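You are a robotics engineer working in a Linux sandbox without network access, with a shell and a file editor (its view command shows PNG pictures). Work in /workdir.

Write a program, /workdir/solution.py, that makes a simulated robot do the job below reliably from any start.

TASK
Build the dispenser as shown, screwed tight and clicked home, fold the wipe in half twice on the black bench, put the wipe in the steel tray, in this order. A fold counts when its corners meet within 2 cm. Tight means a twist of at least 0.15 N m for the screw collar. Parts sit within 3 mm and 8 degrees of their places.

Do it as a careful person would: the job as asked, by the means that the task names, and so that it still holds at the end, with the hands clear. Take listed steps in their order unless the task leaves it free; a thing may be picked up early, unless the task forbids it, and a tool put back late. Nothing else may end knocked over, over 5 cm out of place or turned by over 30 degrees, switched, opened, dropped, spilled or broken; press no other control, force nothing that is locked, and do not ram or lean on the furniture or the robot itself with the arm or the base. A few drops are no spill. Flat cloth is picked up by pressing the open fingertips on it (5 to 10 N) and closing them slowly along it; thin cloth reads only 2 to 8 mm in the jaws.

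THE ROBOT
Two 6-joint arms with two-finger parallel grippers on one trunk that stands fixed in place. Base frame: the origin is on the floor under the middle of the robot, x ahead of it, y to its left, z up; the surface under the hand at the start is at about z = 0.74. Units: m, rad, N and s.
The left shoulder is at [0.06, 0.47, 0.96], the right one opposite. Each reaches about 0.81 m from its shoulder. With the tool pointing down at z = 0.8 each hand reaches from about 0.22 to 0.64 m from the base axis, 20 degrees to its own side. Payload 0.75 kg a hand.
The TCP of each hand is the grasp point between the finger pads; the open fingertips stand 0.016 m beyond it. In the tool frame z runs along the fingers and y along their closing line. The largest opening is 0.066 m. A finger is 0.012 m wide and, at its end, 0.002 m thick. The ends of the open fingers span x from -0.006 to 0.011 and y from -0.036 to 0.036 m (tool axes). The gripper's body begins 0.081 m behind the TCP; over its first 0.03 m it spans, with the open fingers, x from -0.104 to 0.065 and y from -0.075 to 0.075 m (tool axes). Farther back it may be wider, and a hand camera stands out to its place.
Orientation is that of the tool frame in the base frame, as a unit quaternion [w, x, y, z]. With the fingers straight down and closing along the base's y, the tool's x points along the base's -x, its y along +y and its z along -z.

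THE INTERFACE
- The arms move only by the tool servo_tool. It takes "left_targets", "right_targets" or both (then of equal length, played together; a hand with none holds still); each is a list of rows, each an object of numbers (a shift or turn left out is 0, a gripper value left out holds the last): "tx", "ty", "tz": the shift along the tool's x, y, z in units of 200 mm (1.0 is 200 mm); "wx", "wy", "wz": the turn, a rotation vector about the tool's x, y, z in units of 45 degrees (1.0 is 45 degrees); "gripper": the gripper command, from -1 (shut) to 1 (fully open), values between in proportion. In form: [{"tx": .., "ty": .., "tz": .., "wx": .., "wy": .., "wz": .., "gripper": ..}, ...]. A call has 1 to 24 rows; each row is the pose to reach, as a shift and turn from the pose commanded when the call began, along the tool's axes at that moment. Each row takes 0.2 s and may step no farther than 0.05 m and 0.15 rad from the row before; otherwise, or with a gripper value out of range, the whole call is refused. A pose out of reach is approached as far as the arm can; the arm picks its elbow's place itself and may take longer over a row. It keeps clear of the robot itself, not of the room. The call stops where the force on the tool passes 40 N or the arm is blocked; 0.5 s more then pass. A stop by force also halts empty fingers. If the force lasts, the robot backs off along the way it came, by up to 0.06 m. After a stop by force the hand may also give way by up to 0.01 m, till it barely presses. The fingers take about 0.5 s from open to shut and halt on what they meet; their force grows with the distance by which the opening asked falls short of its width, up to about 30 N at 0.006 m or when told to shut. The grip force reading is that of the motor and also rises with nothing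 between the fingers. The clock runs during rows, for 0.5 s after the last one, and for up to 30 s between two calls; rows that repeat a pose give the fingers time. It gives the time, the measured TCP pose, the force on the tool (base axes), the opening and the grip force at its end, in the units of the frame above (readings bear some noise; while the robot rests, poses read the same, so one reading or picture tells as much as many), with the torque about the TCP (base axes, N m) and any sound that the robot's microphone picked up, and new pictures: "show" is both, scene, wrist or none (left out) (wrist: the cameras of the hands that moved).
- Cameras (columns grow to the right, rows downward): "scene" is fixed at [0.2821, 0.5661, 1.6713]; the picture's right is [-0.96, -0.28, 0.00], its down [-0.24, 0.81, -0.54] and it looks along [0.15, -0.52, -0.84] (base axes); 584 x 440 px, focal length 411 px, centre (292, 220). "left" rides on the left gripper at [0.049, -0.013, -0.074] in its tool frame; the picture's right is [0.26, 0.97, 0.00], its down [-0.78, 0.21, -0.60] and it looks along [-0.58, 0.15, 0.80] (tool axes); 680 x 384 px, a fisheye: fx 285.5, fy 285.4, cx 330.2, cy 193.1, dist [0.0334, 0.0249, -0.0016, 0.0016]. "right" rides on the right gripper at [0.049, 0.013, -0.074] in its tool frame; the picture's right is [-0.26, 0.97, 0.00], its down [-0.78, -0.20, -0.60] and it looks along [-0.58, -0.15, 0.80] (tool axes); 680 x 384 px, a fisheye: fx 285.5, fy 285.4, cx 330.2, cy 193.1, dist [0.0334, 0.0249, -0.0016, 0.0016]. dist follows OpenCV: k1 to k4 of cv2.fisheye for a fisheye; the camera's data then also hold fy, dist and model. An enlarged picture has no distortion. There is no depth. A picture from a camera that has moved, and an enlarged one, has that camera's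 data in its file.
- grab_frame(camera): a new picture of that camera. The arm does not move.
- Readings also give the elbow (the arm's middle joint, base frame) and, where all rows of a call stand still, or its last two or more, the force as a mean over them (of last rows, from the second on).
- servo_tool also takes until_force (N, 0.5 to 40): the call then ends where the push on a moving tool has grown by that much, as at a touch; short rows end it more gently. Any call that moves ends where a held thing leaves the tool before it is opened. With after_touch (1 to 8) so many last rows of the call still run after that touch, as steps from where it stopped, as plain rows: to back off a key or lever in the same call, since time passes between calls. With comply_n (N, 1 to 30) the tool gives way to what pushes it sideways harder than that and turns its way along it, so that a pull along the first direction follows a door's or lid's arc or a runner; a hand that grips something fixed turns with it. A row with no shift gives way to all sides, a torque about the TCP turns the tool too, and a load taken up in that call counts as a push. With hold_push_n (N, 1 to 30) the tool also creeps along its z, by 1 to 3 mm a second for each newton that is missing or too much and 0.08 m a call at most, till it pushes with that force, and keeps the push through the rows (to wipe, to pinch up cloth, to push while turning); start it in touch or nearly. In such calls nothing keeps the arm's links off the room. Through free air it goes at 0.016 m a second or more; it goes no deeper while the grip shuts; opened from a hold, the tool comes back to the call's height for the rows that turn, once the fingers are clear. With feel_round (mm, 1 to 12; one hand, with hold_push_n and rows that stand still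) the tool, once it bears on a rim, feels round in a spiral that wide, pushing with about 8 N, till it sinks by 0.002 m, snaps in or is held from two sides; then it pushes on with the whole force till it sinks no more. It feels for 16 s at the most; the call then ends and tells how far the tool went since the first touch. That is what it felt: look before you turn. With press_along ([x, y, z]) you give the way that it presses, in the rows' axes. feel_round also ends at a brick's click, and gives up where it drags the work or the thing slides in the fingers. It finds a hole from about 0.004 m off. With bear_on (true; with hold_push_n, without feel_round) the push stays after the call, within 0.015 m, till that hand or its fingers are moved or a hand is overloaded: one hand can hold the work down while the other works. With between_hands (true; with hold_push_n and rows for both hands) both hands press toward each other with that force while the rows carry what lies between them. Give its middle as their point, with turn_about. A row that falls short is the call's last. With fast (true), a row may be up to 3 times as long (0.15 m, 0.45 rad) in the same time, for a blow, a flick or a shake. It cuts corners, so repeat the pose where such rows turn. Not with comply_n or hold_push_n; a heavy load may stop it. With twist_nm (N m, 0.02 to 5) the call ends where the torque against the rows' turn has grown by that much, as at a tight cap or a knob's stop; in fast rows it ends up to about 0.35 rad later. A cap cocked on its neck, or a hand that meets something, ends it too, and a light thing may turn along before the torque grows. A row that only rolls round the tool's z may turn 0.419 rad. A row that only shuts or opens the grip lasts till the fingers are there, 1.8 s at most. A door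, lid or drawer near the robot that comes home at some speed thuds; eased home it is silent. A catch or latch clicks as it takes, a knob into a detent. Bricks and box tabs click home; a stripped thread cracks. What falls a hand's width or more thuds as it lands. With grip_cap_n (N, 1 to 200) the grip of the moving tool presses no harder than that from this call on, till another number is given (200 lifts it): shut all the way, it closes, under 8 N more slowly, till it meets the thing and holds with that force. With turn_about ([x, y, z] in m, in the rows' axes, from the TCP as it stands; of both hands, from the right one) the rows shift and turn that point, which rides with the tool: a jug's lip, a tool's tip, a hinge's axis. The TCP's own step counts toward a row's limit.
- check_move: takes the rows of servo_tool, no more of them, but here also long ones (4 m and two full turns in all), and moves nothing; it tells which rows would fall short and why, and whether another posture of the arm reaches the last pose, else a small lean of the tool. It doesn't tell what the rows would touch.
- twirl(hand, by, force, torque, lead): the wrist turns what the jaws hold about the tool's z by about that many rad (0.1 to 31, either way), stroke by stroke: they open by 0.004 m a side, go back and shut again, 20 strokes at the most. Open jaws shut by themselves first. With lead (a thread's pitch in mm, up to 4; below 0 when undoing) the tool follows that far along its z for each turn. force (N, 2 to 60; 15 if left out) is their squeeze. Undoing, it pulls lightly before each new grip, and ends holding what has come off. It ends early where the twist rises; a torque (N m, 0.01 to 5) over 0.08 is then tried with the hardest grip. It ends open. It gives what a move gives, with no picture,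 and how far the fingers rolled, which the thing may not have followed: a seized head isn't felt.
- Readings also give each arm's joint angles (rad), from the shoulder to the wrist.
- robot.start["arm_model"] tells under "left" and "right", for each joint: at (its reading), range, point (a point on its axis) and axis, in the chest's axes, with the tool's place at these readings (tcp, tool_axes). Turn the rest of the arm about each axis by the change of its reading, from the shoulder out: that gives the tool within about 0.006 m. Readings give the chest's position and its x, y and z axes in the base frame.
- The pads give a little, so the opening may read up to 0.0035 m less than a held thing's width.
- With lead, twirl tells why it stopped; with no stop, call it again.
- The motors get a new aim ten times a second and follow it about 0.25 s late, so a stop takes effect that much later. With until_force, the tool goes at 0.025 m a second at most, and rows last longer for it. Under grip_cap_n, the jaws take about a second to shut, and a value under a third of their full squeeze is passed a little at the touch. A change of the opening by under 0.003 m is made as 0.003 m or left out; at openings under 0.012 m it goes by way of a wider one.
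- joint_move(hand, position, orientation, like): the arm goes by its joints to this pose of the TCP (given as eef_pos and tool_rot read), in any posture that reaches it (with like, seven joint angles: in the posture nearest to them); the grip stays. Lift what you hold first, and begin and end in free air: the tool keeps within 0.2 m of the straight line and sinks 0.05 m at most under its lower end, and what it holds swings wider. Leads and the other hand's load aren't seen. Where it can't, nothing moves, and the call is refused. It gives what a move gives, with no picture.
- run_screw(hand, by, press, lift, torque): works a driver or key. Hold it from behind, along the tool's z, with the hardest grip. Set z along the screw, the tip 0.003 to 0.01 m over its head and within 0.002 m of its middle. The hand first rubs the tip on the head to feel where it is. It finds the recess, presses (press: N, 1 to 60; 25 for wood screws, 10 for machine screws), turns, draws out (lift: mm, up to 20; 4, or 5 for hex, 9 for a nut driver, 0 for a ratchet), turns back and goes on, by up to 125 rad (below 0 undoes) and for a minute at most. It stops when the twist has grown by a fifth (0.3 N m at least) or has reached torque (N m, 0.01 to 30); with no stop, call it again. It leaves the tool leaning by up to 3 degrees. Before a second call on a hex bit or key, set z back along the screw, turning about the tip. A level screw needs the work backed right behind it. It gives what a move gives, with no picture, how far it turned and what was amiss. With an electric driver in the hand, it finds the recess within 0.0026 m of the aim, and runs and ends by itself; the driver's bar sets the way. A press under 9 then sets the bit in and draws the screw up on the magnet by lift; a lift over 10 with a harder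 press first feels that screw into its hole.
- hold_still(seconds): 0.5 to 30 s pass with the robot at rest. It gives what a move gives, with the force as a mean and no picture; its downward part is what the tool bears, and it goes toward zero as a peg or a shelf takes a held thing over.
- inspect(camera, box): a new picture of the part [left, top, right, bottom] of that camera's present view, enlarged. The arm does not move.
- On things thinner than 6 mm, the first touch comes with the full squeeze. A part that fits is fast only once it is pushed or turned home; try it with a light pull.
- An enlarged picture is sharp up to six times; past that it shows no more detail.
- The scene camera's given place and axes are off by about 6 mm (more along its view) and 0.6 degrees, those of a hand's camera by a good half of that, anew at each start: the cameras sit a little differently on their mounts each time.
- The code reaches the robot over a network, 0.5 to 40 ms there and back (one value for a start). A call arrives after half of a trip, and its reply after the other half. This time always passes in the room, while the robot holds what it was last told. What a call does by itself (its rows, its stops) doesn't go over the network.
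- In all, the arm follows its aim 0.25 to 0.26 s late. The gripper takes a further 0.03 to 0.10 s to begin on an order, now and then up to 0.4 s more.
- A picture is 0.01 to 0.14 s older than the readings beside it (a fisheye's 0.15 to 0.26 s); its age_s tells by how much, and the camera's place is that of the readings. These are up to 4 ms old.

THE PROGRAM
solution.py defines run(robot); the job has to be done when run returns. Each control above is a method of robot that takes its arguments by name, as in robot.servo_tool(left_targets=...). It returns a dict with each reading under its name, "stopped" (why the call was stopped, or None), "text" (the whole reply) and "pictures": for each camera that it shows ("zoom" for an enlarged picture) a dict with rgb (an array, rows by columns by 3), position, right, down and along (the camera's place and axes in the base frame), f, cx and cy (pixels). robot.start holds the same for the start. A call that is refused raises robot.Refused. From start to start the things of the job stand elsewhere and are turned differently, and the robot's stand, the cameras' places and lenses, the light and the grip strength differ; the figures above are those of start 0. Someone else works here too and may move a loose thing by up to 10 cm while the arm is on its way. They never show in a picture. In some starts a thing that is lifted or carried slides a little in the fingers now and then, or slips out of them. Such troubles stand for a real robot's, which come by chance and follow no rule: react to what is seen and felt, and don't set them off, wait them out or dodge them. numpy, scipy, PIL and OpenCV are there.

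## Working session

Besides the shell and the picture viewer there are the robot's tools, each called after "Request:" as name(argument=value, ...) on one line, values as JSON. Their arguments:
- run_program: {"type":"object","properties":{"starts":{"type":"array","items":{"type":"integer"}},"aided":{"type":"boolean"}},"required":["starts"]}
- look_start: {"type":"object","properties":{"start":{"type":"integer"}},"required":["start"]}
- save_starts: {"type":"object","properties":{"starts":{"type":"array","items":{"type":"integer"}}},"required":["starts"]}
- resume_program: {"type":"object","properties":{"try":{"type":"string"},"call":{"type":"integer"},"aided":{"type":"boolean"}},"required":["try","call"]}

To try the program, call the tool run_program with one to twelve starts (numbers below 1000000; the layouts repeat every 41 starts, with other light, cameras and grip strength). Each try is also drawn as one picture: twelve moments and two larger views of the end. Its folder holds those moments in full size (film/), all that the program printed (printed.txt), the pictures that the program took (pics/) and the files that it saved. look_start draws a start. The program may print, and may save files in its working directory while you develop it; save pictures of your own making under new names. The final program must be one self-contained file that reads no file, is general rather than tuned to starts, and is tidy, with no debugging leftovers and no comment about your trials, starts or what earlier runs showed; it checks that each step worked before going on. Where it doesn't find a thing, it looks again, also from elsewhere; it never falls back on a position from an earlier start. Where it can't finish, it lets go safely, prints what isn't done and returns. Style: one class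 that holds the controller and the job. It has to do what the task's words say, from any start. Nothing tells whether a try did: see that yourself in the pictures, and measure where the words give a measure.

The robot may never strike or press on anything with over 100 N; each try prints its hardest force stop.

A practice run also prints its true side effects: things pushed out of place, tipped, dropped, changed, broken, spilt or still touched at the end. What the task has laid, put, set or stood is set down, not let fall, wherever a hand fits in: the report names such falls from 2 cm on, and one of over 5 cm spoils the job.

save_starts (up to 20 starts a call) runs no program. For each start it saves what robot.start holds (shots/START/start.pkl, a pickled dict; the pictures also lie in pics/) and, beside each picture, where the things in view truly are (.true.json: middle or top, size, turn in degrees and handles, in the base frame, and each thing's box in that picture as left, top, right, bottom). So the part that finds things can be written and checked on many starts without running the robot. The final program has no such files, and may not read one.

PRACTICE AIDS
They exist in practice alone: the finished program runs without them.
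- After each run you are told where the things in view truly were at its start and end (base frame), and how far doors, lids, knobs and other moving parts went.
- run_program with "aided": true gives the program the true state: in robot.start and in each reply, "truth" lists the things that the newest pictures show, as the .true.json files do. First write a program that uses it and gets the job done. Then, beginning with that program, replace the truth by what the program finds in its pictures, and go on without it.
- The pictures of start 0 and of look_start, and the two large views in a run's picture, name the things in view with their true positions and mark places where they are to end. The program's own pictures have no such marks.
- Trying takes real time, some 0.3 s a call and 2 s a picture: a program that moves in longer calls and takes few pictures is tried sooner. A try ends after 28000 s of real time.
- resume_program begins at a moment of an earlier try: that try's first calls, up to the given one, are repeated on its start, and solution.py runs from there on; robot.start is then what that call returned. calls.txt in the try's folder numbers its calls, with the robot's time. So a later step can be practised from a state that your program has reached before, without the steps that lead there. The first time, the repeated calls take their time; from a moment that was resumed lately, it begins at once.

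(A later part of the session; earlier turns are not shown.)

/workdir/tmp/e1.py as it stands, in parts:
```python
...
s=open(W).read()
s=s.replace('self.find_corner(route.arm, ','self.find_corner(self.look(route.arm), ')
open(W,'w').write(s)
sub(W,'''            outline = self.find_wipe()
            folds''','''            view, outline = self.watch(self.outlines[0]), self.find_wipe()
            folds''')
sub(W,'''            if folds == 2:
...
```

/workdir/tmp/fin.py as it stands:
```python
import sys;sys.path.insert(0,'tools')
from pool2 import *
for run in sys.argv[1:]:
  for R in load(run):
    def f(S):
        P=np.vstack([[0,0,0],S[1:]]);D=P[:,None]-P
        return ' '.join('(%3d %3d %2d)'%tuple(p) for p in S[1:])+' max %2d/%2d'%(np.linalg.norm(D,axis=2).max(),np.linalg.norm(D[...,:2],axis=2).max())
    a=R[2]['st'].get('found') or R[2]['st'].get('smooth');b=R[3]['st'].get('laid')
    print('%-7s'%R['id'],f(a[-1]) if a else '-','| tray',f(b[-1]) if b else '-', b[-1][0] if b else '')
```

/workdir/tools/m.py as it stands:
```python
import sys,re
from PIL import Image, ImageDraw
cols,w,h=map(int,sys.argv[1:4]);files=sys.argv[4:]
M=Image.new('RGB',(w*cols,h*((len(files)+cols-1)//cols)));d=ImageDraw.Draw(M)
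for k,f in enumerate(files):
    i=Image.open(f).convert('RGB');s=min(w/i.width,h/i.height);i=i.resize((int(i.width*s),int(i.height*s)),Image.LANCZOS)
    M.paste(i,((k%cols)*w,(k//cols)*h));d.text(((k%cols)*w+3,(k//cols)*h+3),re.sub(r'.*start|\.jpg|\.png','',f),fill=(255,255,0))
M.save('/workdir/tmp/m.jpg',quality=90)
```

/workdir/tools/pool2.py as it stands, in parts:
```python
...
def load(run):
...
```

Request:
run_program(starts=[41,83,44,46,7,91,51,94,57,99,96,60], aided=true)

```text
start 41: the program ran to its end; ended at 385 s after 215 calls; force stops 0; side effects: none; picture: runs/040_start41/film.png
truly, at the start (base frame, m): dispenser bottle middle [0.59, 0.209, 0.783], turned -68.0 degrees; dispenser pump middle [0.66, 0.358, 0.752], turned 157.0 degrees; travel lock sleeve middle [0.44, 0.381, 0.752], turned -84.0 degrees; screw collar middle [0.506, 0.38, 0.747], turned -166.0 degrees; pump dish middle [0.322, 0.244, 0.75], turned 137.0 degrees; dust cover middle [0.355, 0.378, 0.747], turned -147.0 degrees; wipe middle [0.456, -0.036, 0.74], its own corners [[0.306, 0.127, 0.741], [0.294, -0.175, 0.741], [0.597, -0.193, 0.741], [0.609, 0.11, 0.741]], 100% lying open; black bench top [0.602, 0.0, 0.74], turned -90.0 degrees; tray top [0.46, -0.335, 0.744], turned -90.0 degrees; steel tray middle [0.46, -0.335, 0.751], turned -90.0 degrees; pump stand middle [0.585, 0.39, 0.779], turned -90.0 degrees
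truly, at the end (base frame, m): dispenser bottle middle [0.59, 0.209, 0.783], turned -68.0 degrees; dispenser pump middle [0.66, 0.358, 0.752], turned 157.0 degrees; travel lock sleeve middle [0.44, 0.381, 0.752], turned -84.0 degrees; screw collar middle [0.506, 0.38, 0.747], turned -166.0 degrees; pump dish middle [0.322, 0.244, 0.75], turned 137.0 degrees; dust cover middle [0.355, 0.378, 0.747], turned -147.0 degrees; wipe middle [0.452, -0.336, 0.749], its own corners [[0.514, -0.259, 0.747], [0.499, -0.251, 0.754], [0.489, -0.251, 0.77], [0.508, -0.258, 0.745]], 27% lying open; black bench top [0.602, 0.0, 0.74], turned -90.0 degrees; tray top [0.46, -0.335, 0.744], turned -90.0 degrees; steel tray middle [0.46, -0.335, 0.751], turned -90.0 degrees; pump stand middle [0.585, 0.39, 0.779], turned -90.0 degrees
Done: look over the bench.
Done: build the dispenser.
Done: fold the wipe twice.
Done: put the wipe in the tray.

start 83: the program ran to its end; ended at 532 s after 309 calls; force stops 1, the hardest at 40 N; side effects: none; picture: runs/040_start83/film.png
truly, at the start (base frame, m): dispenser bottle middle [0.46, 0.356, 0.783], turned -137.0 degrees; dispenser pump middle [0.506, 0.121, 0.752], turned 75.0 degrees; travel lock sleeve middle [0.376, 0.367, 0.752], turned -98.0 degrees; screw collar middle [0.593, 0.171, 0.747], turned 10.0 degrees; pump dish middle [0.441, 0.437, 0.75], turned 75.0 degrees; dust cover middle [0.323, 0.267, 0.747], turned -163.0 degrees; wipe middle [0.436, -0.044, 0.74], its own corners [[0.286, 0.12, 0.741], [0.273, -0.183, 0.741], [0.577, -0.201, 0.741], [0.589, 0.101, 0.741]], 100% lying open; black bench top [0.602, 0.0, 0.74], turned -90.0 degrees; tray top [0.46, -0.335, 0.744], turned -90.0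 degrees; pump stand middle [0.585, 0.39, 0.779], turned -90.0 degrees; dispenser leaflet middle [0.77, 0.227, 0.873], turned -81.0 degrees; steel tray middle [0.46, -0.335, 0.751], turned -90.0 degrees
truly, at the end (base frame, m): dispenser bottle middle [0.46, 0.356, 0.783], turned -137.0 degrees; dispenser pump middle [0.506, 0.121, 0.752], turned 75.0 degrees; travel lock sleeve middle [0.376, 0.367, 0.752], turned -98.0 degrees; screw collar middle [0.593, 0.171, 0.747], turned 10.0 degrees; pump dish middle [0.441, 0.437, 0.75], turned 75.0 degrees; dust cover middle [0.323, 0.267, 0.747], turned -163.0 degrees; wipe middle [0.465, -0.341, 0.755], its own corners [[0.505, -0.275, 0.745], [0.456, -0.236, 0.747], [0.47, -0.228, 0.763], [0.442, -0.264, 0.746]], 26% lying open; black bench top [0.602, 0.0, 0.74], turned -90.0 degrees; tray top [0.46, -0.335, 0.744], turned -90.0 degrees; steel tray middle [0.46, -0.335, 0.751], turned -90.0 degrees; pump stand middle [0.585, 0.39, 0.779], turned -90.0 degrees
Done: look over the bench.
Done: build the dispenser.
Done: fold the wipe twice.
Done: put the wipe in the tray.

start 44: the program ran to its end; ended at 456 s after 264 calls; force stops 1, the hardest at 40 N; side effects: none; picture: runs/040_start44/film.png
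truly, at the start (base frame, m): dispenser bottle middle [0.486, 0.415, 0.783], turned -89.0 degrees; dispenser pump middle [0.337, 0.498, 0.752], turned -64.0 degrees; travel lock sleeve middle [0.341, 0.177, 0.752], turned 51.0 degrees; screw collar middle [0.372, 0.236, 0.747], turned 82.0 degrees; pump dish middle [0.353, 0.363, 0.75], turned -86.0 degrees; dust cover middle [0.573, 0.192, 0.747], turned -78.0 degrees; wipe middle [0.487, -0.019, 0.74], its own corners [[0.327, 0.135, 0.741], [0.334, -0.168, 0.741], [0.637, -0.167, 0.741], [0.631, 0.136, 0.741]], 100% lying open; black bench top [0.602, 0.0, 0.74], turned -90.0 degrees; tray top [0.46, -0.335, 0.744], turned -90.0 degrees; pump stand middle [0.585, 0.39, 0.779], turned -90.0 degrees
truly, at the end (base frame, m): dispenser bottle middle [0.486, 0.415, 0.783], turned -89.0 degrees; dispenser pump middle [0.337, 0.498, 0.752], turned -64.0 degrees; travel lock sleeve middle [0.341, 0.177, 0.752], turned 51.0 degrees; screw collar middle [0.372, 0.236, 0.747], turned 82.0 degrees; pump dish middle [0.353, 0.363, 0.75], turned -86.0 degrees; wipe middle [0.451, -0.348, 0.75], its own corners [[0.511, -0.268, 0.747], [0.501, -0.269, 0.751], [0.494, -0.257, 0.757], [0.503, -0.258, 0.746]], 25% lying open; black bench top [0.602, 0.0, 0.74], turned -90.0 degrees; tray top [0.46, -0.335, 0.744], turned -90.0 degrees; steel tray middle [0.46, -0.335, 0.751], turned -90.0 degrees; pump stand middle [0.585, 0.39, 0.779], turned -90.0 degrees
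Done: look over the bench.
Done: build the dispenser.
Done: fold the wipe twice.
Done: put the wipe in the tray.

start 46: the program ran to its end; ended at 397 s after 220 calls; force stops 0; side effects: none; picture: runs/040_start46/film.png
truly, at the start (base frame, m): dispenser bottle middle [0.329, 0.372, 0.783], turned -122.0 degrees; dispenser pump middle [0.407, 0.229, 0.752], turned 114.0 degrees; travel lock sleeve middle [0.506, 0.435, 0.752], turned -59.0 degrees; screw collar middle [0.55, 0.349, 0.747], turned -7.0 degrees; pump dish middle [0.59, 0.232, 0.75], turned -10.0 degrees; dust cover middle [0.525, 0.524, 0.747], turned 112.0 degrees; wipe middle [0.513, 0.013, 0.74], its own corners [[0.36, 0.174, 0.741], [0.353, -0.129, 0.741], [0.657, -0.141, 0.741], [0.663, 0.161, 0.741]], 100% lying open; black bench top [0.602, 0.05, 0.74], turned -90.0 degrees; tray top [0.46, -0.285, 0.744], turned -90.0 degrees; pump stand middle [0.585, 0.44, 0.779], turned -90.0 degrees; steel tray middle [0.46, -0.285, 0.751], turned -90.0 degrees
truly, at the end (base frame, m): dispenser bottle middle [0.329, 0.372, 0.783], turned -122.0 degrees; dispenser pump middle [0.407, 0.229, 0.752], turned 114.0 degrees; travel lock sleeve middle [0.506, 0.435, 0.752], turned -59.0 degrees; screw collar middle [0.55, 0.349, 0.747], turned -7.0 degrees; pump dish middle [0.59, 0.232, 0.75], turned -10.0 degrees; dust cover middle [0.525, 0.524, 0.747], turned 112.0 degrees; wipe middle [0.45, -0.292, 0.749], its own corners [[0.497, -0.202, 0.754], [0.496, -0.208, 0.753], [0.487, -0.203, 0.755], [0.495, -0.198, 0.746]], 27% lying open; black bench top [0.602, 0.05, 0.74], turned -90.0 degrees; tray top [0.46, -0.285, 0.744], turned -90.0 degrees; pump stand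 middle [0.585, 0.44, 0.779], turned -90.0 degrees; steel tray middle [0.46, -0.285, 0.751], turned -90.0 degrees
Done: look over the bench.
Done: build the dispenser.
Done: fold the wipe twice.
Done: put the wipe in the tray.

start 7: the program ran to its end; ended at 392 s after 224 calls; force stops 0; side effects: none; picture: runs/040_start7/film.png
truly, at the start (base frame, m): dispenser bottle middle [0.395, 0.34, 0.783], turned 103.0 degrees; dispenser pump middle [0.371, 0.183, 0.752], turned -102.0 degrees; travel lock sleeve middle [0.324, 0.355, 0.752], turned -128.0 degrees; screw collar middle [0.312, 0.417, 0.747], turned -87.0 degrees; pump dish middle [0.549, 0.177, 0.75], turned -178.0 degrees; dust cover middle [0.549, 0.258, 0.747], turned 163.0 degrees; wipe middle [0.426, -0.006, 0.74], its own corners [[0.261, 0.143, 0.741], [0.277, -0.159, 0.741], [0.581, -0.149, 0.741], [0.565, 0.153, 0.741]], 100% lying open; black bench top [0.602, 0.0, 0.74], turned -90.0 degrees; tray top [0.46, -0.335, 0.744], turned -90.0 degrees; pump stand middle [0.585, 0.39, 0.779], turned -90.0 degrees; steel tray middle [0.46, -0.335, 0.751], turned -90.0 degrees
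truly, at the end (base frame, m): dispenser bottle middle [0.395, 0.34, 0.783], turned 103.0 degrees; dispenser pump middle [0.371, 0.183, 0.752], turned -102.0 degrees; travel lock sleeve middle [0.324, 0.355, 0.752], turned -128.0 degrees; screw collar middle [0.312, 0.417, 0.747], turned -87.0 degrees; pump dish middle [0.549, 0.177, 0.75], turned -178.0 degrees; dust cover middle [0.549, 0.258, 0.747], turned 163.0 degrees; wipe middle [0.451, -0.344, 0.75], its own corners [[0.515, -0.263, 0.749], [0.506, -0.265, 0.749], [0.502, -0.261, 0.754], [0.512, -0.259, 0.745]], 25% lying open; black bench top [0.602, 0.0, 0.74], turned -90.0 degrees; tray top [0.46, -0.335, 0.744], turned -90.0 degrees; steel tray middle [0.46, -0.335, 0.751], turned -90.0 degrees; pump stand middle [0.585, 0.39, 0.779], turned -90.0 degrees
Done: look over the bench.
Done: build the dispenser.
Done: fold the wipe twice.
Done: put the wipe in the tray.

start 91: the program ran to its end; ended at 432 s after 246 calls; force stops 0; side effects: none; picture: runs/040_start91/film.png
truly, at the start (base frame, m): dispenser bottle middle [0.397, 0.437, 0.783], turned 77.0 degrees; dispenser pump middle [0.647, 0.467, 0.752], turned 177.0 degrees; travel lock sleeve middle [0.374, 0.291, 0.752], turned 113.0 degrees; screw collar middle [0.312, 0.255, 0.747], turned -141.0 degrees; pump dish middle [0.508, 0.481, 0.75], turned 61.0 degrees; dust cover middle [0.586, 0.316, 0.747], turned 7.0 degrees; wipe middle [0.446, 0.039, 0.74], its own corners [[0.303, 0.209, 0.741], [0.277, -0.092, 0.741], [0.579, -0.124, 0.741], [0.606, 0.177, 0.741]], 100% lying open; black bench top [0.602, 0.05, 0.74], turned -90.0 degrees; tray top [0.46, -0.285, 0.744], turned -90.0 degrees; pump stand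 middle [0.585, 0.44, 0.779], turned -90.0 degrees; steel tray middle [0.46, -0.285, 0.751], turned -90.0 degrees
truly, at the end (base frame, m): dispenser bottle middle [0.397, 0.437, 0.783], turned 77.0 degrees; dispenser pump middle [0.647, 0.467, 0.752], turned 177.0 degrees; travel lock sleeve middle [0.374, 0.291, 0.752], turned 113.0 degrees; screw collar middle [0.312, 0.255, 0.747], turned -141.0 degrees; pump dish middle [0.508, 0.481, 0.75], turned 61.0 degrees; dust cover middle [0.586, 0.316, 0.747], turned 7.0 degrees; wipe middle [0.467, -0.291, 0.749], its own corners [[0.424, -0.199, 0.746], [0.422, -0.2, 0.753], [0.417, -0.2, 0.752], [0.435, -0.201, 0.747]], 27% lying open; black bench top [0.602, 0.05, 0.74], turned -90.0 degrees; tray top [0.46, -0.285, 0.744], turned -90.0 degrees; pump stand middle [0.585, 0.44, 0.779], turned -90.0 degrees; steel tray middle [0.46, -0.285, 0.751], turned -90.0 degrees
Done: look over the bench.
Done: build the dispenser.
Done: fold the wipe twice.
Done: put the wipe in the tray.

start 51: the program ran to its end; ended at 378 s after 217 calls; force stops 0; side effects: none; picture: runs/040_start51/film.png
truly, at the start (base frame, m): dispenser bottle middle [0.302, 0.476, 0.783], turned 58.0 degrees; dispenser pump middle [0.441, 0.232, 0.752], turned 129.0 degrees; travel lock sleeve middle [0.688, 0.432, 0.752], turned -8.0 degrees; screw collar middle [0.253, 0.224, 0.747], turned -118.0 degrees; pump dish middle [0.345, 0.222, 0.75], turned 172.0 degrees; dust cover middle [0.289, 0.317, 0.747], turned -14.0 degrees; wipe middle [0.459, 0.009, 0.74], its own corners [[0.304, 0.168, 0.741], [0.3, -0.134, 0.741], [0.604, -0.144, 0.741], [0.608, 0.159, 0.741]], 100% lying open; black bench top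 [0.552, 0.05, 0.74], turned -90.0 degrees; tray top [0.41, -0.285, 0.744], turned -90.0 degrees; pump stand middle [0.535, 0.44, 0.779], turned -90.0 degrees; steel tray middle [0.41, -0.285, 0.751], turned -90.0 degrees
truly, at the end (base frame, m): dispenser bottle middle [0.302, 0.476, 0.783], turned 58.0 degrees; dispenser pump middle [0.441, 0.232, 0.752], turned 129.0 degrees; screw collar middle [0.253, 0.224, 0.747], turned -118.0 degrees; pump dish middle [0.345, 0.222, 0.75], turned 172.0 degrees; dust cover middle [0.289, 0.317, 0.747], turned -14.0 degrees; wipe middle [0.407, -0.298, 0.75], its own corners [[0.471, -0.224, 0.745], [0.476, -0.222, 0.756], [0.465, -0.219, 0.752], [0.465, -0.222, 0.745]], 25% lying open; black bench top [0.552, 0.05, 0.74], turned -90.0 degrees; tray top [0.41, -0.285, 0.744], turned -90.0 degrees; pump stand middle [0.535, 0.44, 0.779], turned -90.0 degrees; steel tray middle [0.41, -0.285, 0.751], turned -90.0 degrees
Done: look over the bench.
Done: build the dispenser.
Done: fold the wipe twice.
Done: put the wipe in the tray.

start 94: the program ran to its end; ended at 545 s after 290 calls; force stops 0; side effects: none; picture: runs/040_start94/film.png
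truly, at the start (base frame, m): dispenser bottle middle [0.494, 0.25, 0.783], turned -178.0 degrees; dispenser pump middle [0.303, 0.32, 0.752], turned 6.0 degrees; travel lock sleeve middle [0.71, 0.487, 0.752], turned -83.0 degrees; screw collar middle [0.389, 0.546, 0.747], turned -62.0 degrees; pump dish middle [0.483, 0.534, 0.75], turned -106.0 degrees; dust cover middle [0.358, 0.46, 0.747], turned 134.0 degrees; wipe middle [0.375, 0.014, 0.74], its own corners [[0.203, 0.154, 0.741], [0.235, -0.147, 0.741], [0.537, -0.12, 0.741], [0.505, 0.18, 0.741]], 100% lying open; black bench top [0.552, 0.05, 0.74], turned -90.0 degrees; tray top [0.41, -0.285, 0.744], turned -90.0 degrees; pump stand middle [0.535, 0.44, 0.779], turned -90.0 degrees; steel tray middle [0.41, -0.285, 0.751], turned -90.0 degrees
truly, at the end (base frame, m): dispenser bottle middle [0.494, 0.25, 0.783], turned -178.0 degrees; dispenser pump middle [0.303, 0.32, 0.752], turned 6.0 degrees; travel lock sleeve middle [0.71, 0.487, 0.752], turned -83.0 degrees; screw collar middle [0.389, 0.546, 0.747], turned -62.0 degrees; pump dish middle [0.483, 0.534, 0.75], turned -106.0 degrees; dust cover middle [0.358, 0.46, 0.747], turned 134.0 degrees; wipe middle [0.415, -0.287, 0.751], its own corners [[0.398, -0.209, 0.745], [0.359, -0.212, 0.748], [0.365, -0.187, 0.758], [0.396, -0.223, 0.744]], 28% lying open; black bench top [0.552, 0.05, 0.74], turned -90.0 degrees; tray top [0.41, -0.285, 0.744], turned -90.0 degrees; pump stand middle [0.535, 0.44, 0.779], turned -90.0 degrees; steel tray middle [0.41, -0.285, 0.751], turned -90.0 degrees
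Done: look over the bench.
Done: build the dispenser.
Done: fold the wipe twice.
Done: put the wipe in the tray.

start 57: the program ran to its end; ended at 402 s after 234 calls; force stops 0; side effects: none; picture: runs/040_start57/film.png
truly, at the start (base frame, m): dispenser bottle middle [0.69, 0.466, 0.783], turned 1.0 degrees; dispenser pump middle [0.349, 0.534, 0.752], turned 19.0 degrees; travel lock sleeve middle [0.596, 0.204, 0.752], turned -46.0 degrees; screw collar middle [0.377, 0.346, 0.747], turned 109.0 degrees; pump dish middle [0.306, 0.214, 0.75], turned -11.0 degrees; dust cover middle [0.674, 0.102, 0.747], turned 24.0 degrees; wipe middle [0.485, -0.025, 0.74], its own corners [[0.328, 0.132, 0.741], [0.329, -0.171, 0.741], [0.633, -0.175, 0.741], [0.631, 0.127, 0.741]], 100% lying open; black bench top [0.602, 0.0, 0.74], turned -90.0 degrees; tray top [0.46, -0.335, 0.744], turned -90.0 degrees; pump stand middle [0.585, 0.39, 0.779], turned -90.0 degrees; steel tray middle [0.46, -0.335, 0.751], turned -90.0 degrees
truly, at the end (base frame, m): dispenser bottle middle [0.69, 0.466, 0.783], turned 1.0 degrees; dispenser pump middle [0.349, 0.534, 0.752], turned 19.0 degrees; travel lock sleeve middle [0.596, 0.204, 0.752], turned -46.0 degrees; pump dish middle [0.306, 0.214, 0.75], turned -11.0 degrees; dust cover middle [0.674, 0.102, 0.747], turned 24.0 degrees; wipe middle [0.451, -0.347, 0.75], its own corners [[0.516, -0.271, 0.747], [0.501, -0.259, 0.754], [0.501, -0.259, 0.756], [0.505, -0.265, 0.745]], 26% lying open; black bench top [0.602, 0.0, 0.74], turned -90.0 degrees; tray top [0.46, -0.335, 0.744], turned -90.0 degrees; steel tray middle [0.46, -0.335, 0.751], turned -90.0 degrees; pump stand middle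 [0.585, 0.39, 0.779], turned -90.0 degrees
Done: look over the bench.
Done: build the dispenser.
Done: fold the wipe twice.
Done: put the wipe in the tray.

start 99: the program ran to its end; ended at 401 s after 219 calls; force stops 0; side effects: none; picture: runs/040_start99/film.png
truly, at the start (base frame, m): dispenser bottle middle [0.375, 0.394, 0.783], turned 78.0 degrees; dispenser pump middle [0.514, 0.173, 0.752], turned -178.0 degrees; travel lock sleeve middle [0.494, 0.431, 0.752], turned 139.0 degrees; screw collar middle [0.513, 0.298, 0.747], turned 169.0 degrees; pump dish middle [0.375, 0.296, 0.75], turned -151.0 degrees; dust cover middle [0.66, 0.194, 0.747], turned -172.0 degrees; wipe middle [0.467, -0.095, 0.74], its own corners [[0.31, 0.062, 0.741], [0.31, -0.24, 0.741], [0.614, -0.246, 0.741], [0.614, 0.056, 0.741]], 100% lying open; black bench top [0.602, -0.05, 0.74], turned -90.0 degrees; tray top [0.46, -0.385, 0.744], turned -90.0 degrees; pump stand middle [0.585, 0.34, 0.779], turned -90.0 degrees
truly, at the end (base frame, m): dispenser bottle middle [0.375, 0.394, 0.783], turned 78.0 degrees; dispenser pump middle [0.514, 0.173, 0.752], turned -178.0 degrees; travel lock sleeve middle [0.494, 0.431, 0.752], turned 139.0 degrees; screw collar middle [0.513, 0.298, 0.747], turned 169.0 degrees; pump dish middle [0.375, 0.296, 0.75], turned -151.0 degrees; dust cover middle [0.66, 0.194, 0.747], turned -172.0 degrees; wipe middle [0.453, -0.384, 0.749], its own corners [[0.502, -0.302, 0.76], [0.52, -0.304, 0.752], [0.506, -0.304, 0.756], [0.504, -0.307, 0.745]], 27% lying open; black bench top [0.602, -0.05, 0.74], turned -90.0 degrees; steel tray middle [0.46, -0.385, 0.751], turned -90.0 degrees; pump stand middle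 [0.585, 0.34, 0.779], turned -90.0 degrees
Done: look over the bench.
Done: build the dispenser.
Done: fold the wipe twice.
Done: put the wipe in the tray.

start 96: the program ran to its end; ended at 457 s after 254 calls; force stops 0; side effects: none; picture: runs/040_start96/film.png
truly, at the start (base frame, m): dispenser bottle middle [0.306, 0.151, 0.783], turned 109.0 degrees; dispenser pump middle [0.588, 0.098, 0.752], turned -45.0 degrees; travel lock sleeve middle [0.456, 0.375, 0.752], turned 160.0 degrees; screw collar middle [0.578, 0.156, 0.747], turned 71.0 degrees; pump dish middle [0.403, 0.11, 0.75], turned -37.0 degrees; dust cover middle [0.628, 0.421, 0.747], turned -109.0 degrees; wipe middle [0.51, -0.129, 0.74], its own corners [[0.363, 0.037, 0.741], [0.345, -0.265, 0.741], [0.648, -0.289, 0.741], [0.666, 0.013, 0.741]], 100% lying open; black bench top [0.602, -0.1, 0.74], turned -90.0 degrees; pump stand middle [0.585, 0.29, 0.779], turned -90.0 degrees; steel tray middle [0.46, -0.435, 0.751], turned -90.0 degrees
truly, at the end (base frame, m): dispenser bottle middle [0.306, 0.151, 0.783], turned 109.0 degrees; dispenser pump middle [0.588, 0.098, 0.752], turned -45.0 degrees; travel lock sleeve middle [0.456, 0.375, 0.752], turned 160.0 degrees; screw collar middle [0.578, 0.156, 0.747], turned 71.0 degrees; pump dish middle [0.403, 0.11, 0.75], turned -37.0 degrees; dust cover middle [0.628, 0.421, 0.747], turned -109.0 degrees; wipe middle [0.442, -0.442, 0.761], its own corners [[0.443, -0.347, 0.753], [0.427, -0.365, 0.745], [0.365, -0.369, 0.745], [0.464, -0.401, 0.746]], 19% lying open; tray top [0.46, -0.435, 0.744], turned -90.0 degrees; steel tray middle [0.46, -0.435, 0.751], turned -90.0 degrees; pump stand middle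 [0.585, 0.29, 0.779], turned -90.0 degrees
Done: look over the bench.
Done: build the dispenser.
Done: fold the wipe twice.
Done: put the wipe in the tray.

start 60: the program ran to its end; ended at 377 s after 215 calls; force stops 1, the hardest at 40 N; side effects: none; picture: runs/040_start60/film.png
truly, at the start (base frame, m): dispenser bottle middle [0.361, 0.34, 0.783], turned -123.0 degrees; dispenser pump middle [0.552, 0.399, 0.752], turned -162.0 degrees; travel lock sleeve middle [0.66, 0.157, 0.752], turned 83.0 degrees; screw collar middle [0.471, 0.376, 0.747], turned -37.0 degrees; pump dish middle [0.46, 0.258, 0.75], turned -101.0 degrees; dust cover middle [0.647, 0.241, 0.747], turned 76.0 degrees; wipe middle [0.525, -0.056, 0.74], its own corners [[0.366, 0.099, 0.741], [0.371, -0.203, 0.741], [0.674, -0.205, 0.741], [0.67, 0.098, 0.741]], 100% lying open; black bench top [0.652, 0.0, 0.74], turned -90.0 degrees; tray top [0.51, -0.335, 0.744], turned -90.0 degrees; steel tray middle [0.51, -0.335, 0.751], turned -90.0 degrees; pump stand middle [0.635, 0.39, 0.779], turned -90.0 degrees
truly, at the end (base frame, m): dispenser bottle middle [0.361, 0.34, 0.783], turned -123.0 degrees; dispenser pump middle [0.552, 0.399, 0.752], turned -162.0 degrees; screw collar middle [0.471, 0.376, 0.747], turned -37.0 degrees; pump dish middle [0.46, 0.258, 0.75], turned -101.0 degrees; wipe middle [0.508, -0.349, 0.749], its own corners [[0.437, -0.269, 0.75], [0.475, -0.273, 0.754], [0.461, -0.274, 0.766], [0.434, -0.28, 0.745]], 28% lying open; tray top [0.51, -0.335, 0.744], turned -90.0 degrees; steel tray middle [0.51, -0.335, 0.751], turned -90.0 degrees; pump stand middle [0.635, 0.39, 0.779], turned -90.0 degrees
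Done: look over the bench.
Done: build the dispenser.
Done: fold the wipe twice.
Done: put the wipe in the tray.
```

```bash
cd /workdir; python tmp/fin.py 040; for d in runs/040_*; do echo == $d; grep -E "PLAN|STACK [123]|SCENE 2|AIM|WIDTHS|MISHAP|BLUNT|!!" $d/log.txt | grep -v "STACK 1 found" | cut -d' ' -f3- | cut -c1-105 | sed 's/((.*//; s/STACK//' | tr '\n' '|' ; echo; done
```

```text
040/7   (  0  -1  3) (  6  -6  2) (  8  -9  8) max 14/12 | tray ( -2   4  4) (  7   5  4) ( 10   0  9) max 13/12 [ 4. -1.  1.]
040/41  ( -5   1  1) ( 11  -9 10) ( 12 -19 19) max 31/26 | tray ( -6   2  2) (  7  -8  9) ( 17 -10 25) max 34/25 [ 4. -7.  1.]
040/44  ( -2   8  0) (  2   0  1) ( -1 -13  4) max 21/21 | tray ( -6  11  1) (  4  11  5) (  9  -2 11) max 22/19 [ 9. -6.  2.]
040/46  ( -6   2  4) ( -3   3  6) (  6  -7  7) max 15/15 | tray ( -1   4  8) (  1  10  7) (  9   4  9) max 13/10 [ 18. -14.   2.]
040/51  ( -5   0  0) (-14  -4  9) ( -4  -8  3) max 17/14 | tray ( -5   3  0) (-11   2 11) ( -1  -3  7) max 15/11 [1. 9. 1.]
040/57  ( -6   8  3) ( -1 -13  3) ( -5 -13  4) max 21/21 | tray ( -9   7  2) (  3  -6  9) (  3  -6 11) max 19/17 [ 7. -1.  1.]
040/60  (-10  -2  1) (-14  36  5) (-19  23 26) max 39/38 | tray (-11   1  5) (-14  39  9) (-11  25 21) max 42/41 [ 28. -11.   1.]
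040/83  ( 13   4  1) (-26  28  3) (-12  10  5) max 45/45 | tray (-13  11 -16) ( 41  37 -18) (-23  42 -17) max 64/64 [ 69. -40.  19.]
040/91  (  2 -13  1) ( -2 -13  7) (  0 -18  6) max 18/18 | tray (  0 -11 -1) (  1 -13  6) (  2 -18  5) max 18/18 [-11.  30.   3.]
040/94  ( -6 -10  0) ( 19 -36  0) (-25 -40  3) max 47/47 | tray (-14  -1  1) ( -6 -39  4) (-32 -39 14) max 52/50 [ 4. 39.  0.]
040/96  (  5   6  1) (-13   2  0) ( -2 -13  9) max 21/20 | tray (  8 -62  0) ( -6 -81  8) ( 51 -91  1) max 104/104 [-17. 158.   1.]
040/99  (  8 -12 17) (-14  -8  6) ( -1  -6  9) max 24/22 | tray (  1  -5 15) (-16   0  7) ( -2  -3 11) max 19/17 [20.  3.  1.]
== runs/040_start41
PLAN 1 29.4 l2.1 r0.8 |WIDTHS 0.0024 0.0019| 1 laid (0 0 1) (6 2 5) max 8| 1 laid (0 0 1) (7 8 1) max 10|PLAN 2 21.4 l8.2 r10.8 |  !! servo_tool stopped in row 8 (left hand): the held thing left the tool; the commanded pose is now the|  !! servo_tool stopped in row 4 (right hand): the held thing left the tool; the commanded pose is now th|WIDTHS 0.0028 0.0030|AIM 0.0045 0.0174| 2 laid (-3 14 1) (-5 3 2) (34 -5 26) (25 -4 31) max 47| 2 smooth (5 8 1) (-5 1 1) (12 -12 18) (10 -12 20) max 28| 2 found (5 8 1) (-5 1 1) (11 -9 10) (12 -19 19) max 32|PLAN 3 1.9 r0.6 |WIDTHS 0.0022| 3 held (1 15 -3) (-4 0 1) (11 -9 11) (13 -18 20) max 31| 3 lift (-13 -179 -3) (-3 -5 0) (13 5 11) (23 4 21) max 35| 3 down (5 -6 1) (-6 2 2) (7 -8 9) (18 -11 26) max 36| 3 laid (4 -7 1) (-6 2 2) (7 -8 9) (17 -10 25) max 34|
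== runs/040_start44
PLAN 1 29.8 l3.6 r0.8 |WIDTHS 0.0019 0.0016| 1 laid (0 0 1) (8 1 6) max 10| 1 laid (0 0 1) (9 11 1) max 14|PLAN 9 42.8 l0.8 l1.1 |PLAN 2 20.4 l7.3 r9.6 |  !! servo_tool stopped in row 11 (left hand): the force on the tool passed its limit at 40 N (the readin|WIDTHS 0.0022 0.0024|SCENE 2 s (-3 11) truth (-4 28 4) (-4 21 1) bare 606 blunt 7.1 #27|AIM -0.0031 0.0094| 2 laid (-21 22 1) (-2 7 1) (10 2 18) (8 -7 25) max 29| 2 smooth (-18 19 1) (-2 8 0) (2 0 2) (1 -13 16) max 26| 2 found (-19 18 1) (-2 8 0) (2 0 1) (-1 -13 4) max 21|PLAN 3 1.8 r0.7 |WIDTHS 0.0027| 3 held (15 3 -3) (-5 6 1) (3 1 4) (7 -11 11) max 23| 3 lift (-69 -177 -3) (-8 1 0) (1 5 4) (12 -2 10) max 22| 3 down (10 -6 2) (-6 11 0) (4 11 4) (9 -1 10) max 21| 3 laid (9 -6 2) (-6 11 1) (4 11 5) (9 -2 11) max 22|
== runs/040_start46
PLAN 1 27.7 l1.6 r0.8 |WIDTHS 0.0019 0.0019| 1 laid (0 0 1) (8 -2 0) max 9| 1 laid (0 0 1) (6 10 1) max 12|PLAN 2 20.7 l7.1 r10.9 |WIDTHS 0.0024 0.0021|SCENE 2 s (-9 16) truth (-6 28 1) (-5 24 1) bare 599 blunt 6.6 #20|AIM -0.0071 0.0137| 2 laid (-9 16 1) (-5 2 7) (0 5 16) (11 0 20) max 23| 2 smooth (-1 8 1) (-6 1 6) (-2 2 8) (7 -4 9) max 14| 2 found (-1 8 1) (-6 2 4) (-3 3 6) (6 -7 7) max 15|PLAN 3 1.8 r0.6 |WIDTHS 0.0015| 3 held (14 6 -3) (-5 -2 5) (-2 1 7) (8 -4 8) max 13| 3 lift (-10 -176 -3) (-2 -5 5) (-3 -1 7) (7 5 8) max 14| 3 down (19 -15 2) (-1 4 8) (1 10 7) (9 4 9) max 13| 3 laid (18 -14 2) (-1 4 8) (1 10 7) (9 4 9) max 13|
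== runs/040_start51
PLAN 1 26.7 l3.2 r0.9 |WIDTHS 0.0018 0.0018| 1 laid (0 0 1) (6 3 6) max 9| 1 laid (0 0 1) (3 8 1) max 8|PLAN 2 20.0 l7.6 r9.3 |  !! servo_tool stopped in row 6 (left hand): the held thing left the tool; the commanded pose is now the|  !! servo_tool stopped in row 3 (left hand): the held thing left the tool; the commanded pose is now the|WIDTHS 0.0096 0.0024|AIM -0.0034 0.0141| 2 laid (4 24 1) (-5 1 0) (-1 -3 26) (2 -4 25) max 27| 2 smooth (8 21 1) (-5 0 0) (-12 -4 14) (-3 -9 6) max 19| 2 found (8 21 1) (-5 0 0) (-14 -4 9) (-4 -8 3) max 17|PLAN 3 1.1 r0.6 |WIDTHS 0.0026| 3 held (11 18 -3) (-6 0 0) (-14 -5 11) (-5 -9 5) max 18| 3 lift (-61 -175 -3) (-5 -3 0) (-5 -10 12) (5 -5 6) max 16| 3 down (3 11 1) (-5 4 0) (-11 2 12) (-1 -3 6) max 16| 3 laid (1 9 1) (-5 3 0) (-11 2 11) (-1 -3 7) max 15|
== runs/040_start57
PLAN 1 29.7 l3.0 r1.0 |WIDTHS 0.0020 0.0020| 1 laid (0 0 1) (9 -3 0) max 9| 1 laid (0 0 1) (0 13 1) max 13|PLAN 2 22.7 l9.1 r7.3 |WIDTHS 0.0025 0.0025|SCENE 2 s (16 5) truth (15 13 1) (19 6 1) bare 562 blunt 4.9 #20|AIM 0.0155 0.0039| 2 laid (-12 25 1) (-4 6 5) (2 -12 17) (6 -15 24) max 30| 2 smooth (-11 21 1) (-6 6 4) (-2 -14 6) (-4 -15 8) max 21| 2 found (-11 20 1) (-6 8 3) (-1 -13 3) (-5 -13 4) max 22|PLAN 3 2.6 r0.6 |WIDTHS 0.0018| 3 held (13 8 -3) (-9 3 0) (4 -13 2) (2 -14 3) max 21| 3 lift (-100 -174 -3) (-10 1 0) (8 -9 2) (8 -10 3) max 21| 3 down (8 -1 1) (-9 7 1) (3 -5 8) (4 -7 10) max 21| 3 laid (7 -1 1) (-9 7 2) (3 -6 9) (3 -6 11) max 20|
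== runs/040_start60
PLAN 1 31.4 l3.2 r0.8 |WIDTHS 0.0017 0.0020| 1 laid (0 0 1) (1 -4 3) max 5| 1 laid (0 0 1) (-2 13 1) max 13|PLAN 2 22.1 l7.4 r11.9 |  !! servo_tool stopped in row 13 (left hand): the force on the tool passed its limit at 40 N (the readin|WIDTHS 0.0031 0.0020|AIM -0.0080 0.0062| 2 laid (21 10 1) (-9 -3 3) (-2 29 7) (-3 25 38) max 45| 2 smooth (20 7 1) (-10 -2 2) (-14 36 5) (-19 23 26) max 40| 2 found (20 7 1) (-10 -2 1) (-14 36 5) (-19 23 26) max 40|PLAN 3 2.0 r0.6 |WIDTHS 0.0020| 3 held (33 4 -3) (-12 -3 1) (-18 34 5) (-21 17 16) max 39| 3 lift (-177 -87 -3) (-12 4 1) (6 37 5) (-8 25 14) max 37| 3 down (28 -11 1) (-11 1 4) (-14 39 9) (-11 25 20) max 42| 3 laid (28 -11 1) (-11 1 5) (-14 39 9) (-11 25 21) max 42|
== runs/040_start7
PLAN 1 30.1 l3.7 r0.9 |WIDTHS 0.0019 0.0023| 1 laid (0 0 1) (12 2 3) max 12| 1 laid (0 0 1) (5 11 10) max 16|PLAN 2 22.9 l8.4 r10.4 |  !! servo_tool the left wrist leant on something, up to 7 N|  !! hold_still the left wrist leant on something, up to 4 N|  !! servo_tool the left wrist leant on something, up to 5 N|WIDTHS 0.0034 0.0027|SCENE 2 s (1 11) truth (1 20 2) (0 14 1) bare 583 blunt 5.6 #21|AIM 0.0063 0.0091| 2 laid (-9 9 1) (-1 -2 3) (10 -6 14) (14 -5 19) max 24| 2 smooth (-4 8 1) (0 -1 3) (7 -7 3) (7 -8 10) max 15| 2 found (-4 8 1) (0 -1 3) (6 -6 2) (8 -9 8) max 14|PLAN 3 2.1 r0.7 |WIDTHS 0.0019| 3 held (13 10 -3) (-2 -2 3) (6 -3 6) (9 -5 11) max 15| 3 lift (-81 -176 -3) (-1 -2 3) (6 1 4) (10 1 9) max 14| 3 down (8 -1 1) (-3 5 4) (6 5 5) (9 1 10) max 14| 3 laid (4 -1 1) (-2 4 4) (7 5 4) (10 0 9) max 14|
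== runs/040_start83
PLAN 1 43.0 l1.6 r2.2 |WIDTHS 0.0016 0.0019| 1 laid (0 0 1) (15 -4 2) max 16| 1 laid (0 0 1) (2 19 1) max 19|PLAN 2 37.6 r6.7 l14.2 |  !! servo_tool stopped in row 13 (right hand): the held thing left the tool; the commanded pose is now t|WIDTHS 0.0009 0.0022|  !! servo_tool stopped in row 8 (right hand): the force on the tool passed its limit at 40 N (the readin|  !! servo_tool stopped in row 3 (right hand): the held thing left the tool; the commanded pose is now th|  !! servo_tool stopped in row 3 (right hand): the held thing left the tool; the commanded pose is now th|  !! servo_tool stopped in row 4 (right hand): the held thing left the tool; the commanded pose is now th|WIDTHS 0.0000|  !! servo_tool stopped in row 9 (right hand): the held thing left the tool; the commanded pose is now th|WIDTHS 0.0016|SCENE 2 s (-13 10) truth (7 26 2) (-5 20 1) bare 552 blunt 3.1 #23|AIM -0.0149 0.0083| 2 laid (14 13 1) (12 3 1) (-25 28 3) (-11 11 7) max 45| 2 smooth (17 11 1) (13 4 1) (-26 28 3) (-12 10 5) max 46| 2 found (17 11 1) (13 4 1) (-26 28 3) (-12 10 5) max 46|PLAN 3 19.3 r3.7 |WIDTHS 0.0003|WIDTHS 0.0018| 3 held (7 7 -3) (12 0 1) (-25 40 1) (-10 13 4) max 54| 3 lift (10 -83 -3) (-11 -3 1) (-3 28 0) (-49 57 4) max 75| 3 down (69 -40 19) (-13 12 -15) (40 37 -18) (-23 43 -17) max 63| 3 laid (69 -40 19) (-13 11 -16) (41 37 -18) (-23 42 -17) max 65|
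== runs/040_start91
PLAN 1 26.5 l1.6 r0.9 |WIDTHS 0.0018 0.0020| 1 laid (0 0 1) (-2 5 3) max 6| 1 laid (0 0 1) (5 5 1) max 7|PLAN 9 41.9 l0.4 l0.5 |PLAN 2 21.3 l7.3 r11.6 |WIDTHS 0.0025 0.0015|SCENE 2 s (2 -12) truth (5 -13 4) (2 -8 1) bare 542 blunt 2.9 #25|AIM 0.0029 -0.0106| 2 laid (-14 10 1) (2 -12 6) (11 -7 30) (11 -13 30) max 35| 2 smooth (-10 5 1) (1 -13 1) (0 -13 15) (2 -18 14) max 23| 2 found (-10 5 1) (2 -13 1) (-2 -13 7) (0 -18 6) max 19|PLAN 3 2.1 r0.6 |WIDTHS 0.0020| 3 held (1 22 -3) (2 -14 1) (-1 -14 7) (2 -19 6) max 20| 3 lift (-183 -55 -3) (-6 -13 1) (-8 -11 8) (-10 -17 6) max 21| 3 down (-10 30 3) (0 -11 -1) (0 -12 6) (1 -18 5) max 19| 3 laid (-11 30 3) (0 -11 -1) (1 -13 6) (2 -18 5) max 19|
== runs/040_start94
PLAN 9 37.5 l0.4 l0.5 l0.7 |PLAN 1 29.1 l1.9 r0.8 |WIDTHS 0.0018 0.0018|BLUNT right #16|BLUNT right #18|BLUNT right #20|BLUNT right #22|BLUNT right #24|BLUNT right #28| 1 laid (0 0 1) (2 15 12) max 19| 1 laid (0 0 1) (-11 8 7) max 15|PLAN 2 23.4 l8.6 r11.7 |  !! servo_tool stopped in row 8 (right hand): the held thing left the tool; the commanded pose is now th|WIDTHS 0.0023 0.0018|SCENE 2 s (-5 0) truth (-2 0 15) (-11 1 1) bare 558 blunt 3.4 #37|AIM -0.0047 -0.0002| 2 laid (8 -2 1) (7 -23 2) (15 -15 33) (14 6 51) max 57| 2 smooth (11 4 1) (-7 -12 0) (12 -36 3) (-27 -36 15) max 47| 2 found (10 -1 1) (-6 -10 0) (19 -36 0) (-25 -40 3) max 47|PLAN 3 2.1 r0.7 |WIDTHS 0.0016| 3 held (19 38 -3) (-9 -10 0) (14 -37 0) (-29 -42 5) max 51| 3 lift (-160 -16 -4) (-11 3 1) (-30 -33 1) (-50 1 3) max 50| 3 down (4 39 0) (-14 -1 1) (-7 -39 4) (-33 -39 14) max 53| 3 laid (4 39 0) (-14 -1 1) (-6 -39 4) (-32 -39 14) max 52|
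== runs/040_start96
PLAN 1 49.2 l1.9 r2.0 |WIDTHS 0.0024 0.0015| 1 laid (0 0 1) (4 6 15) max 17| 1 laid (0 0 1) (10 9 1) max 13|PLAN 9 62.0 r0.2 r0.2 |PLAN 2 41.8 r7.4 l17.8 |WIDTHS 0.0027 0.0077|AIM 0.0116 -0.0022| 2 laid (-7 22 1) (5 6 1) (-13 4 4) (0 -8 21) max 25| 2 smooth (1 16 1) (5 6 1) (-12 3 0) (-1 -12 10) max 21| 2 found (1 16 1) (5 6 1) (-13 2 0) (-2 -13 9) max 22|PLAN 3 12.8 r1.2 |WIDTHS 0.0022| 3 held (14 15 -3) (5 7 1) (-13 1 2) (0 -10 13) max 21| 3 lift (-56 -20 -3) (-6 3 0) (9 -4 -1) (9 12 4) max 18| 3 down (-13 156 1) (7 -58 0) (-10 -80 8) (46 -90 1) max 101| 3 laid (-17 158 1) (8 -62 0) (-6 -81 8) (51 -91 1) max 104|
== runs/040_start99
PLAN 1 30.1 l4.3 r0.8 |WIDTHS 0.0020 0.0020| 1 laid (0 0 1) (11 12 14) max 21| 1 laid (0 0 1) (7 9 1) max 11|PLAN 2 20.4 l8.5 r7.6 |WIDTHS 0.0023 0.0017|SCENE 2 s (3 -9) truth (9 -1 15) (3 -9 1) bare 537 blunt 2.3 #21|AIM 0.0030 -0.0076| 2 laid (-12 -1 1) (6 -13 18) (14 20 39) (75 34 22) max 85| 2 smooth (-7 -12 1) (8 -8 21) (-14 -5 10) (-3 -3 14) max 25| 2 found (-8 -12 1) (8 -12 17) (-14 -8 6) (-1 -6 9) max 24|PLAN 3 2.5 r0.6 |WIDTHS 0.0017| 3 held (12 25 -3) (4 -12 17) (-17 -3 6) (-2 -5 9) max 25| 3 lift (-37 -186 -3) (12 -4 17) (-8 -13 5) (2 -6 8) max 25| 3 down (21 2 1) (0 -5 15) (-16 0 6) (-3 -2 11) max 20| 3 laid (20 3 1) (1 -5 15) (-16 0 7) (-2 -3 11) max 20|
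```

```bash
cd /workdir; for s in 41 51 60 96; do grep -E "ALIGN|SEEN 2" runs/040_start$s/log.txt | cut -d' ' -f3- | cut -c1-90; done; sed -n '/PLAN 2/,/WIDTHS/p' runs/040_start60/log.txt | grep -v settle | cut -c1-330;  sed -n '/PLAN 2/,/WIDTHS/p' runs/040_start7/log.txt | grep -v settle | cut -c1-200; ls runs/040_start60/*.jpg | tail -18 | tr '\n' ' '
```

```text
ALIGN [0. 0. 0.] 1 ([ 0.5  1.8 -2.4])
ALIGN [0. 0. 0.] 1 ([ 0.5  1.8 -2.4])
SEEN 2 l (2 0) truth (10 6 2) (2 -1 1) bare 524 blunt 1.1 #18
SEEN 2 r (-4 1) truth  bare 450 blunt 3.7 #19
SEEN 2 l (2 20) truth (-2 33 6) (-1 27 1) bare 576 blunt 5.5 #20
ALIGN [ 1.4 -0.2  1.5] 4 ([ 1.8 -0.7  2.3] [3.2 0.  3.1] [ 0.3  1.2 -0.2] [ 0.1 -1.2  0.9]
ALIGN [ 1.1 -0.2  1.4] 6 ([ 1.8 -0.7  2.3] [3.2 0.  3.1] [ 0.3  1.2 -0.2] [ 0.1 -1.2  0.9]
SEEN 2 l (3 0) truth (10 3 2) (3 0 1) bare 522 blunt 0.9 #18
SEEN 2 r (-1 11) truth  bare 478 blunt 1.5 #19
SEEN 2 l (-10 17) truth (5 28 5) (7 20 1) bare 701 blunt 15.5 #21
ALIGN [0. 0. 0.] 1 ([4.9 2.9 1. ])
ALIGN [0. 0. 0.] 1 ([4.9 2.9 1. ])
SEEN 2 l (-4 2) truth (11 4 2) (-3 6 1) bare 539 blunt 3.7 #18
SEEN 2 r (-5 5) truth  bare 520 blunt 0.8 #19
SEEN 2 l (-14 7) truth (-9 10 3) (-2 10 1) bare 572 blunt 5.7 #20
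ALIGN [0. 0. 0.] 0 ()
ALIGN [0. 0. 0.] 0 ()
ALIGN [0. 0. 0.] 0 ()
SEEN 2 r (0 0) truth (6 8 17) (-1 5 1) bare 509 blunt 2.0 #24
SEEN 2 l (4 0) truth  bare 611 blunt 7.5 #25
SEEN 2 r (10 -3) truth (19 11 2) (14 -1 1) bare 591 blunt 4.9 #26
85 163s PLAN 2 22.1 l7.4 r11.9 ((474 38 0) (565 -75 0) (447 -170 0) (356 -57 0))
88 169s SEEN 2 l (-4 2) truth (11 4 2) (-3 6 1) bare 539 blunt 3.7 #18
88 169s stance left [ 0.366 -0.074  0.74 ] yaw -6.1532 lean 0.6500 cost 1.6644 seen [-2.1 -3.8  0. ]
91 174s touch left [-0.1 -0.5  2.2] [ 0.3 -0.4  2.5] roll -0.0103 [ 1.6 -1.6 10.3]
95 181s SEEN 2 r (-5 5) truth  bare 520 blunt 0.8 #19
95 181s stance right [ 0.434 -0.159  0.74 ] yaw 83.8468 lean 0.5500 cost 0.9871 seen [-6.9  0.7  0. ]
98 185s touch right [ 2.6 -0.3  0.3] [ 2.5 -1.3 -0.2] roll -0.0098 [-0.1  2.7  6.4]
101 189s touch right [ 1.1  0.1 -0.2] [ 1.7 -0.4 -0.4] roll -0.0052 [3.4 4.6 5.1]
102 193s   !! servo_tool stopped in row 13 (left hand): the force on the tool passed its limit at 40 N (the readings are from after the stop); the commanded pose is now the measured one
105 196s anchor [-0.3  1.2 -4.3  3.5  6.1  0.7]
106 197s anchor [-0.3  0.4  0.4 -6.8  2.5  8.8]
106 197s WIDTHS 0.0031 0.0020
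97 181s PLAN 2 22.9 l8.4 r10.4 ((430 47 0) (500 -80 0) (367 -153 0) (297 -26 0))
98 186s   !! servo_tool the left wrist leant on something, up to 7 N
100 187s   !! hold_still the left wrist leant on something, up to 4 N
100 187s SEEN 2 l (3 -3) truth (15 4 11) (4 -1 1) bare 484 blunt 0.9 #19
100 187s stance left [ 0.316 -0.037  0.74 ] yaw -16.2839 lean 0.5000 cost 0.8184 seen [0.7 3.9 0. ]
101 189s   !! servo_tool the left wrist leant on something, up to 5 N
105 194s touch left [-0.7  0.5  2.5] [-0.8  0.5  2.5] roll -0.0001 [ 1.6 -1.8  9.5]
108 199s SEEN 2 r (-2 4) truth  bare 523 blunt 3.2 #20
108 199s stance right [ 0.367 -0.139  0.74 ] yaw 73.7161 lean 0.5500 cost 1.6609 seen [-3.4  2.4  0. ]
111 204s touch right [ 0.6 -0.3  0.1] [ 0.8 -0.3  0.1] roll -0.0037 [-0.6  0.1  3.3]
113 214s WIDTHS 0.0034 0.0027
runs/040_start60/t16_corner.jpg runs/040_start60/t17_corner.jpg runs/040_start60/t18_corner.jpg runs/040_start60/t19_corner.jpg runs/040_start60/t20_corner.jpg runs/040_start60/t21_down.jpg runs/040_start60/t22_laid.jpg runs/040_start60/t23_smooth.jpg runs/040_start60/t24_wipe.jpg runs/040_start60/t25_found.jpg runs/040_start60/t26_wipe.jpg runs/040_start60/t27_corner.jpg runs/040_start60/t28_held.jpg runs/040_start60/t29_lift.jpg runs/040_start60/t30_down.jpg runs/040_start60/t31_laid.jpg runs/040_start60/t32_tray.jpg runs/040_start60/t33_end.jpg 
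```

```bash
cd /workdir; cat > tmp/sv.py <<'E'
import sys,pickle,glob,cv2,numpy as np
out=[]
for d in sys.argv[1:]:
    last=None
    for f in sorted(glob.glob(d+'/t*.pkl')):
        p=pickle.load(open(f,'rb'));v=p.get('views',[{'arm':1}])[0]
        if v['arm'] is None and (last is None or len(last)!=len(v['rgb'])):
            last=v['rgb'];n='tmp/sv_%s_%s.png'%(d.split('start')[1],f[-6:-4]);cv2.imwrite(n,cv2.imdecode(v['rgb'],1)[...,::-1]);out.append(n)
print(*out)
E
python tools/m.py 6 300 300 $(python tmp/sv.py runs/040_start{41,51,60,96}) runs/040_start60/t{18,20}_corner.jpg runs/040_start60/t2[1235]_*.jpg  runs/040_start41/t2[15]_*.jpg
```

```text
(no output)
```

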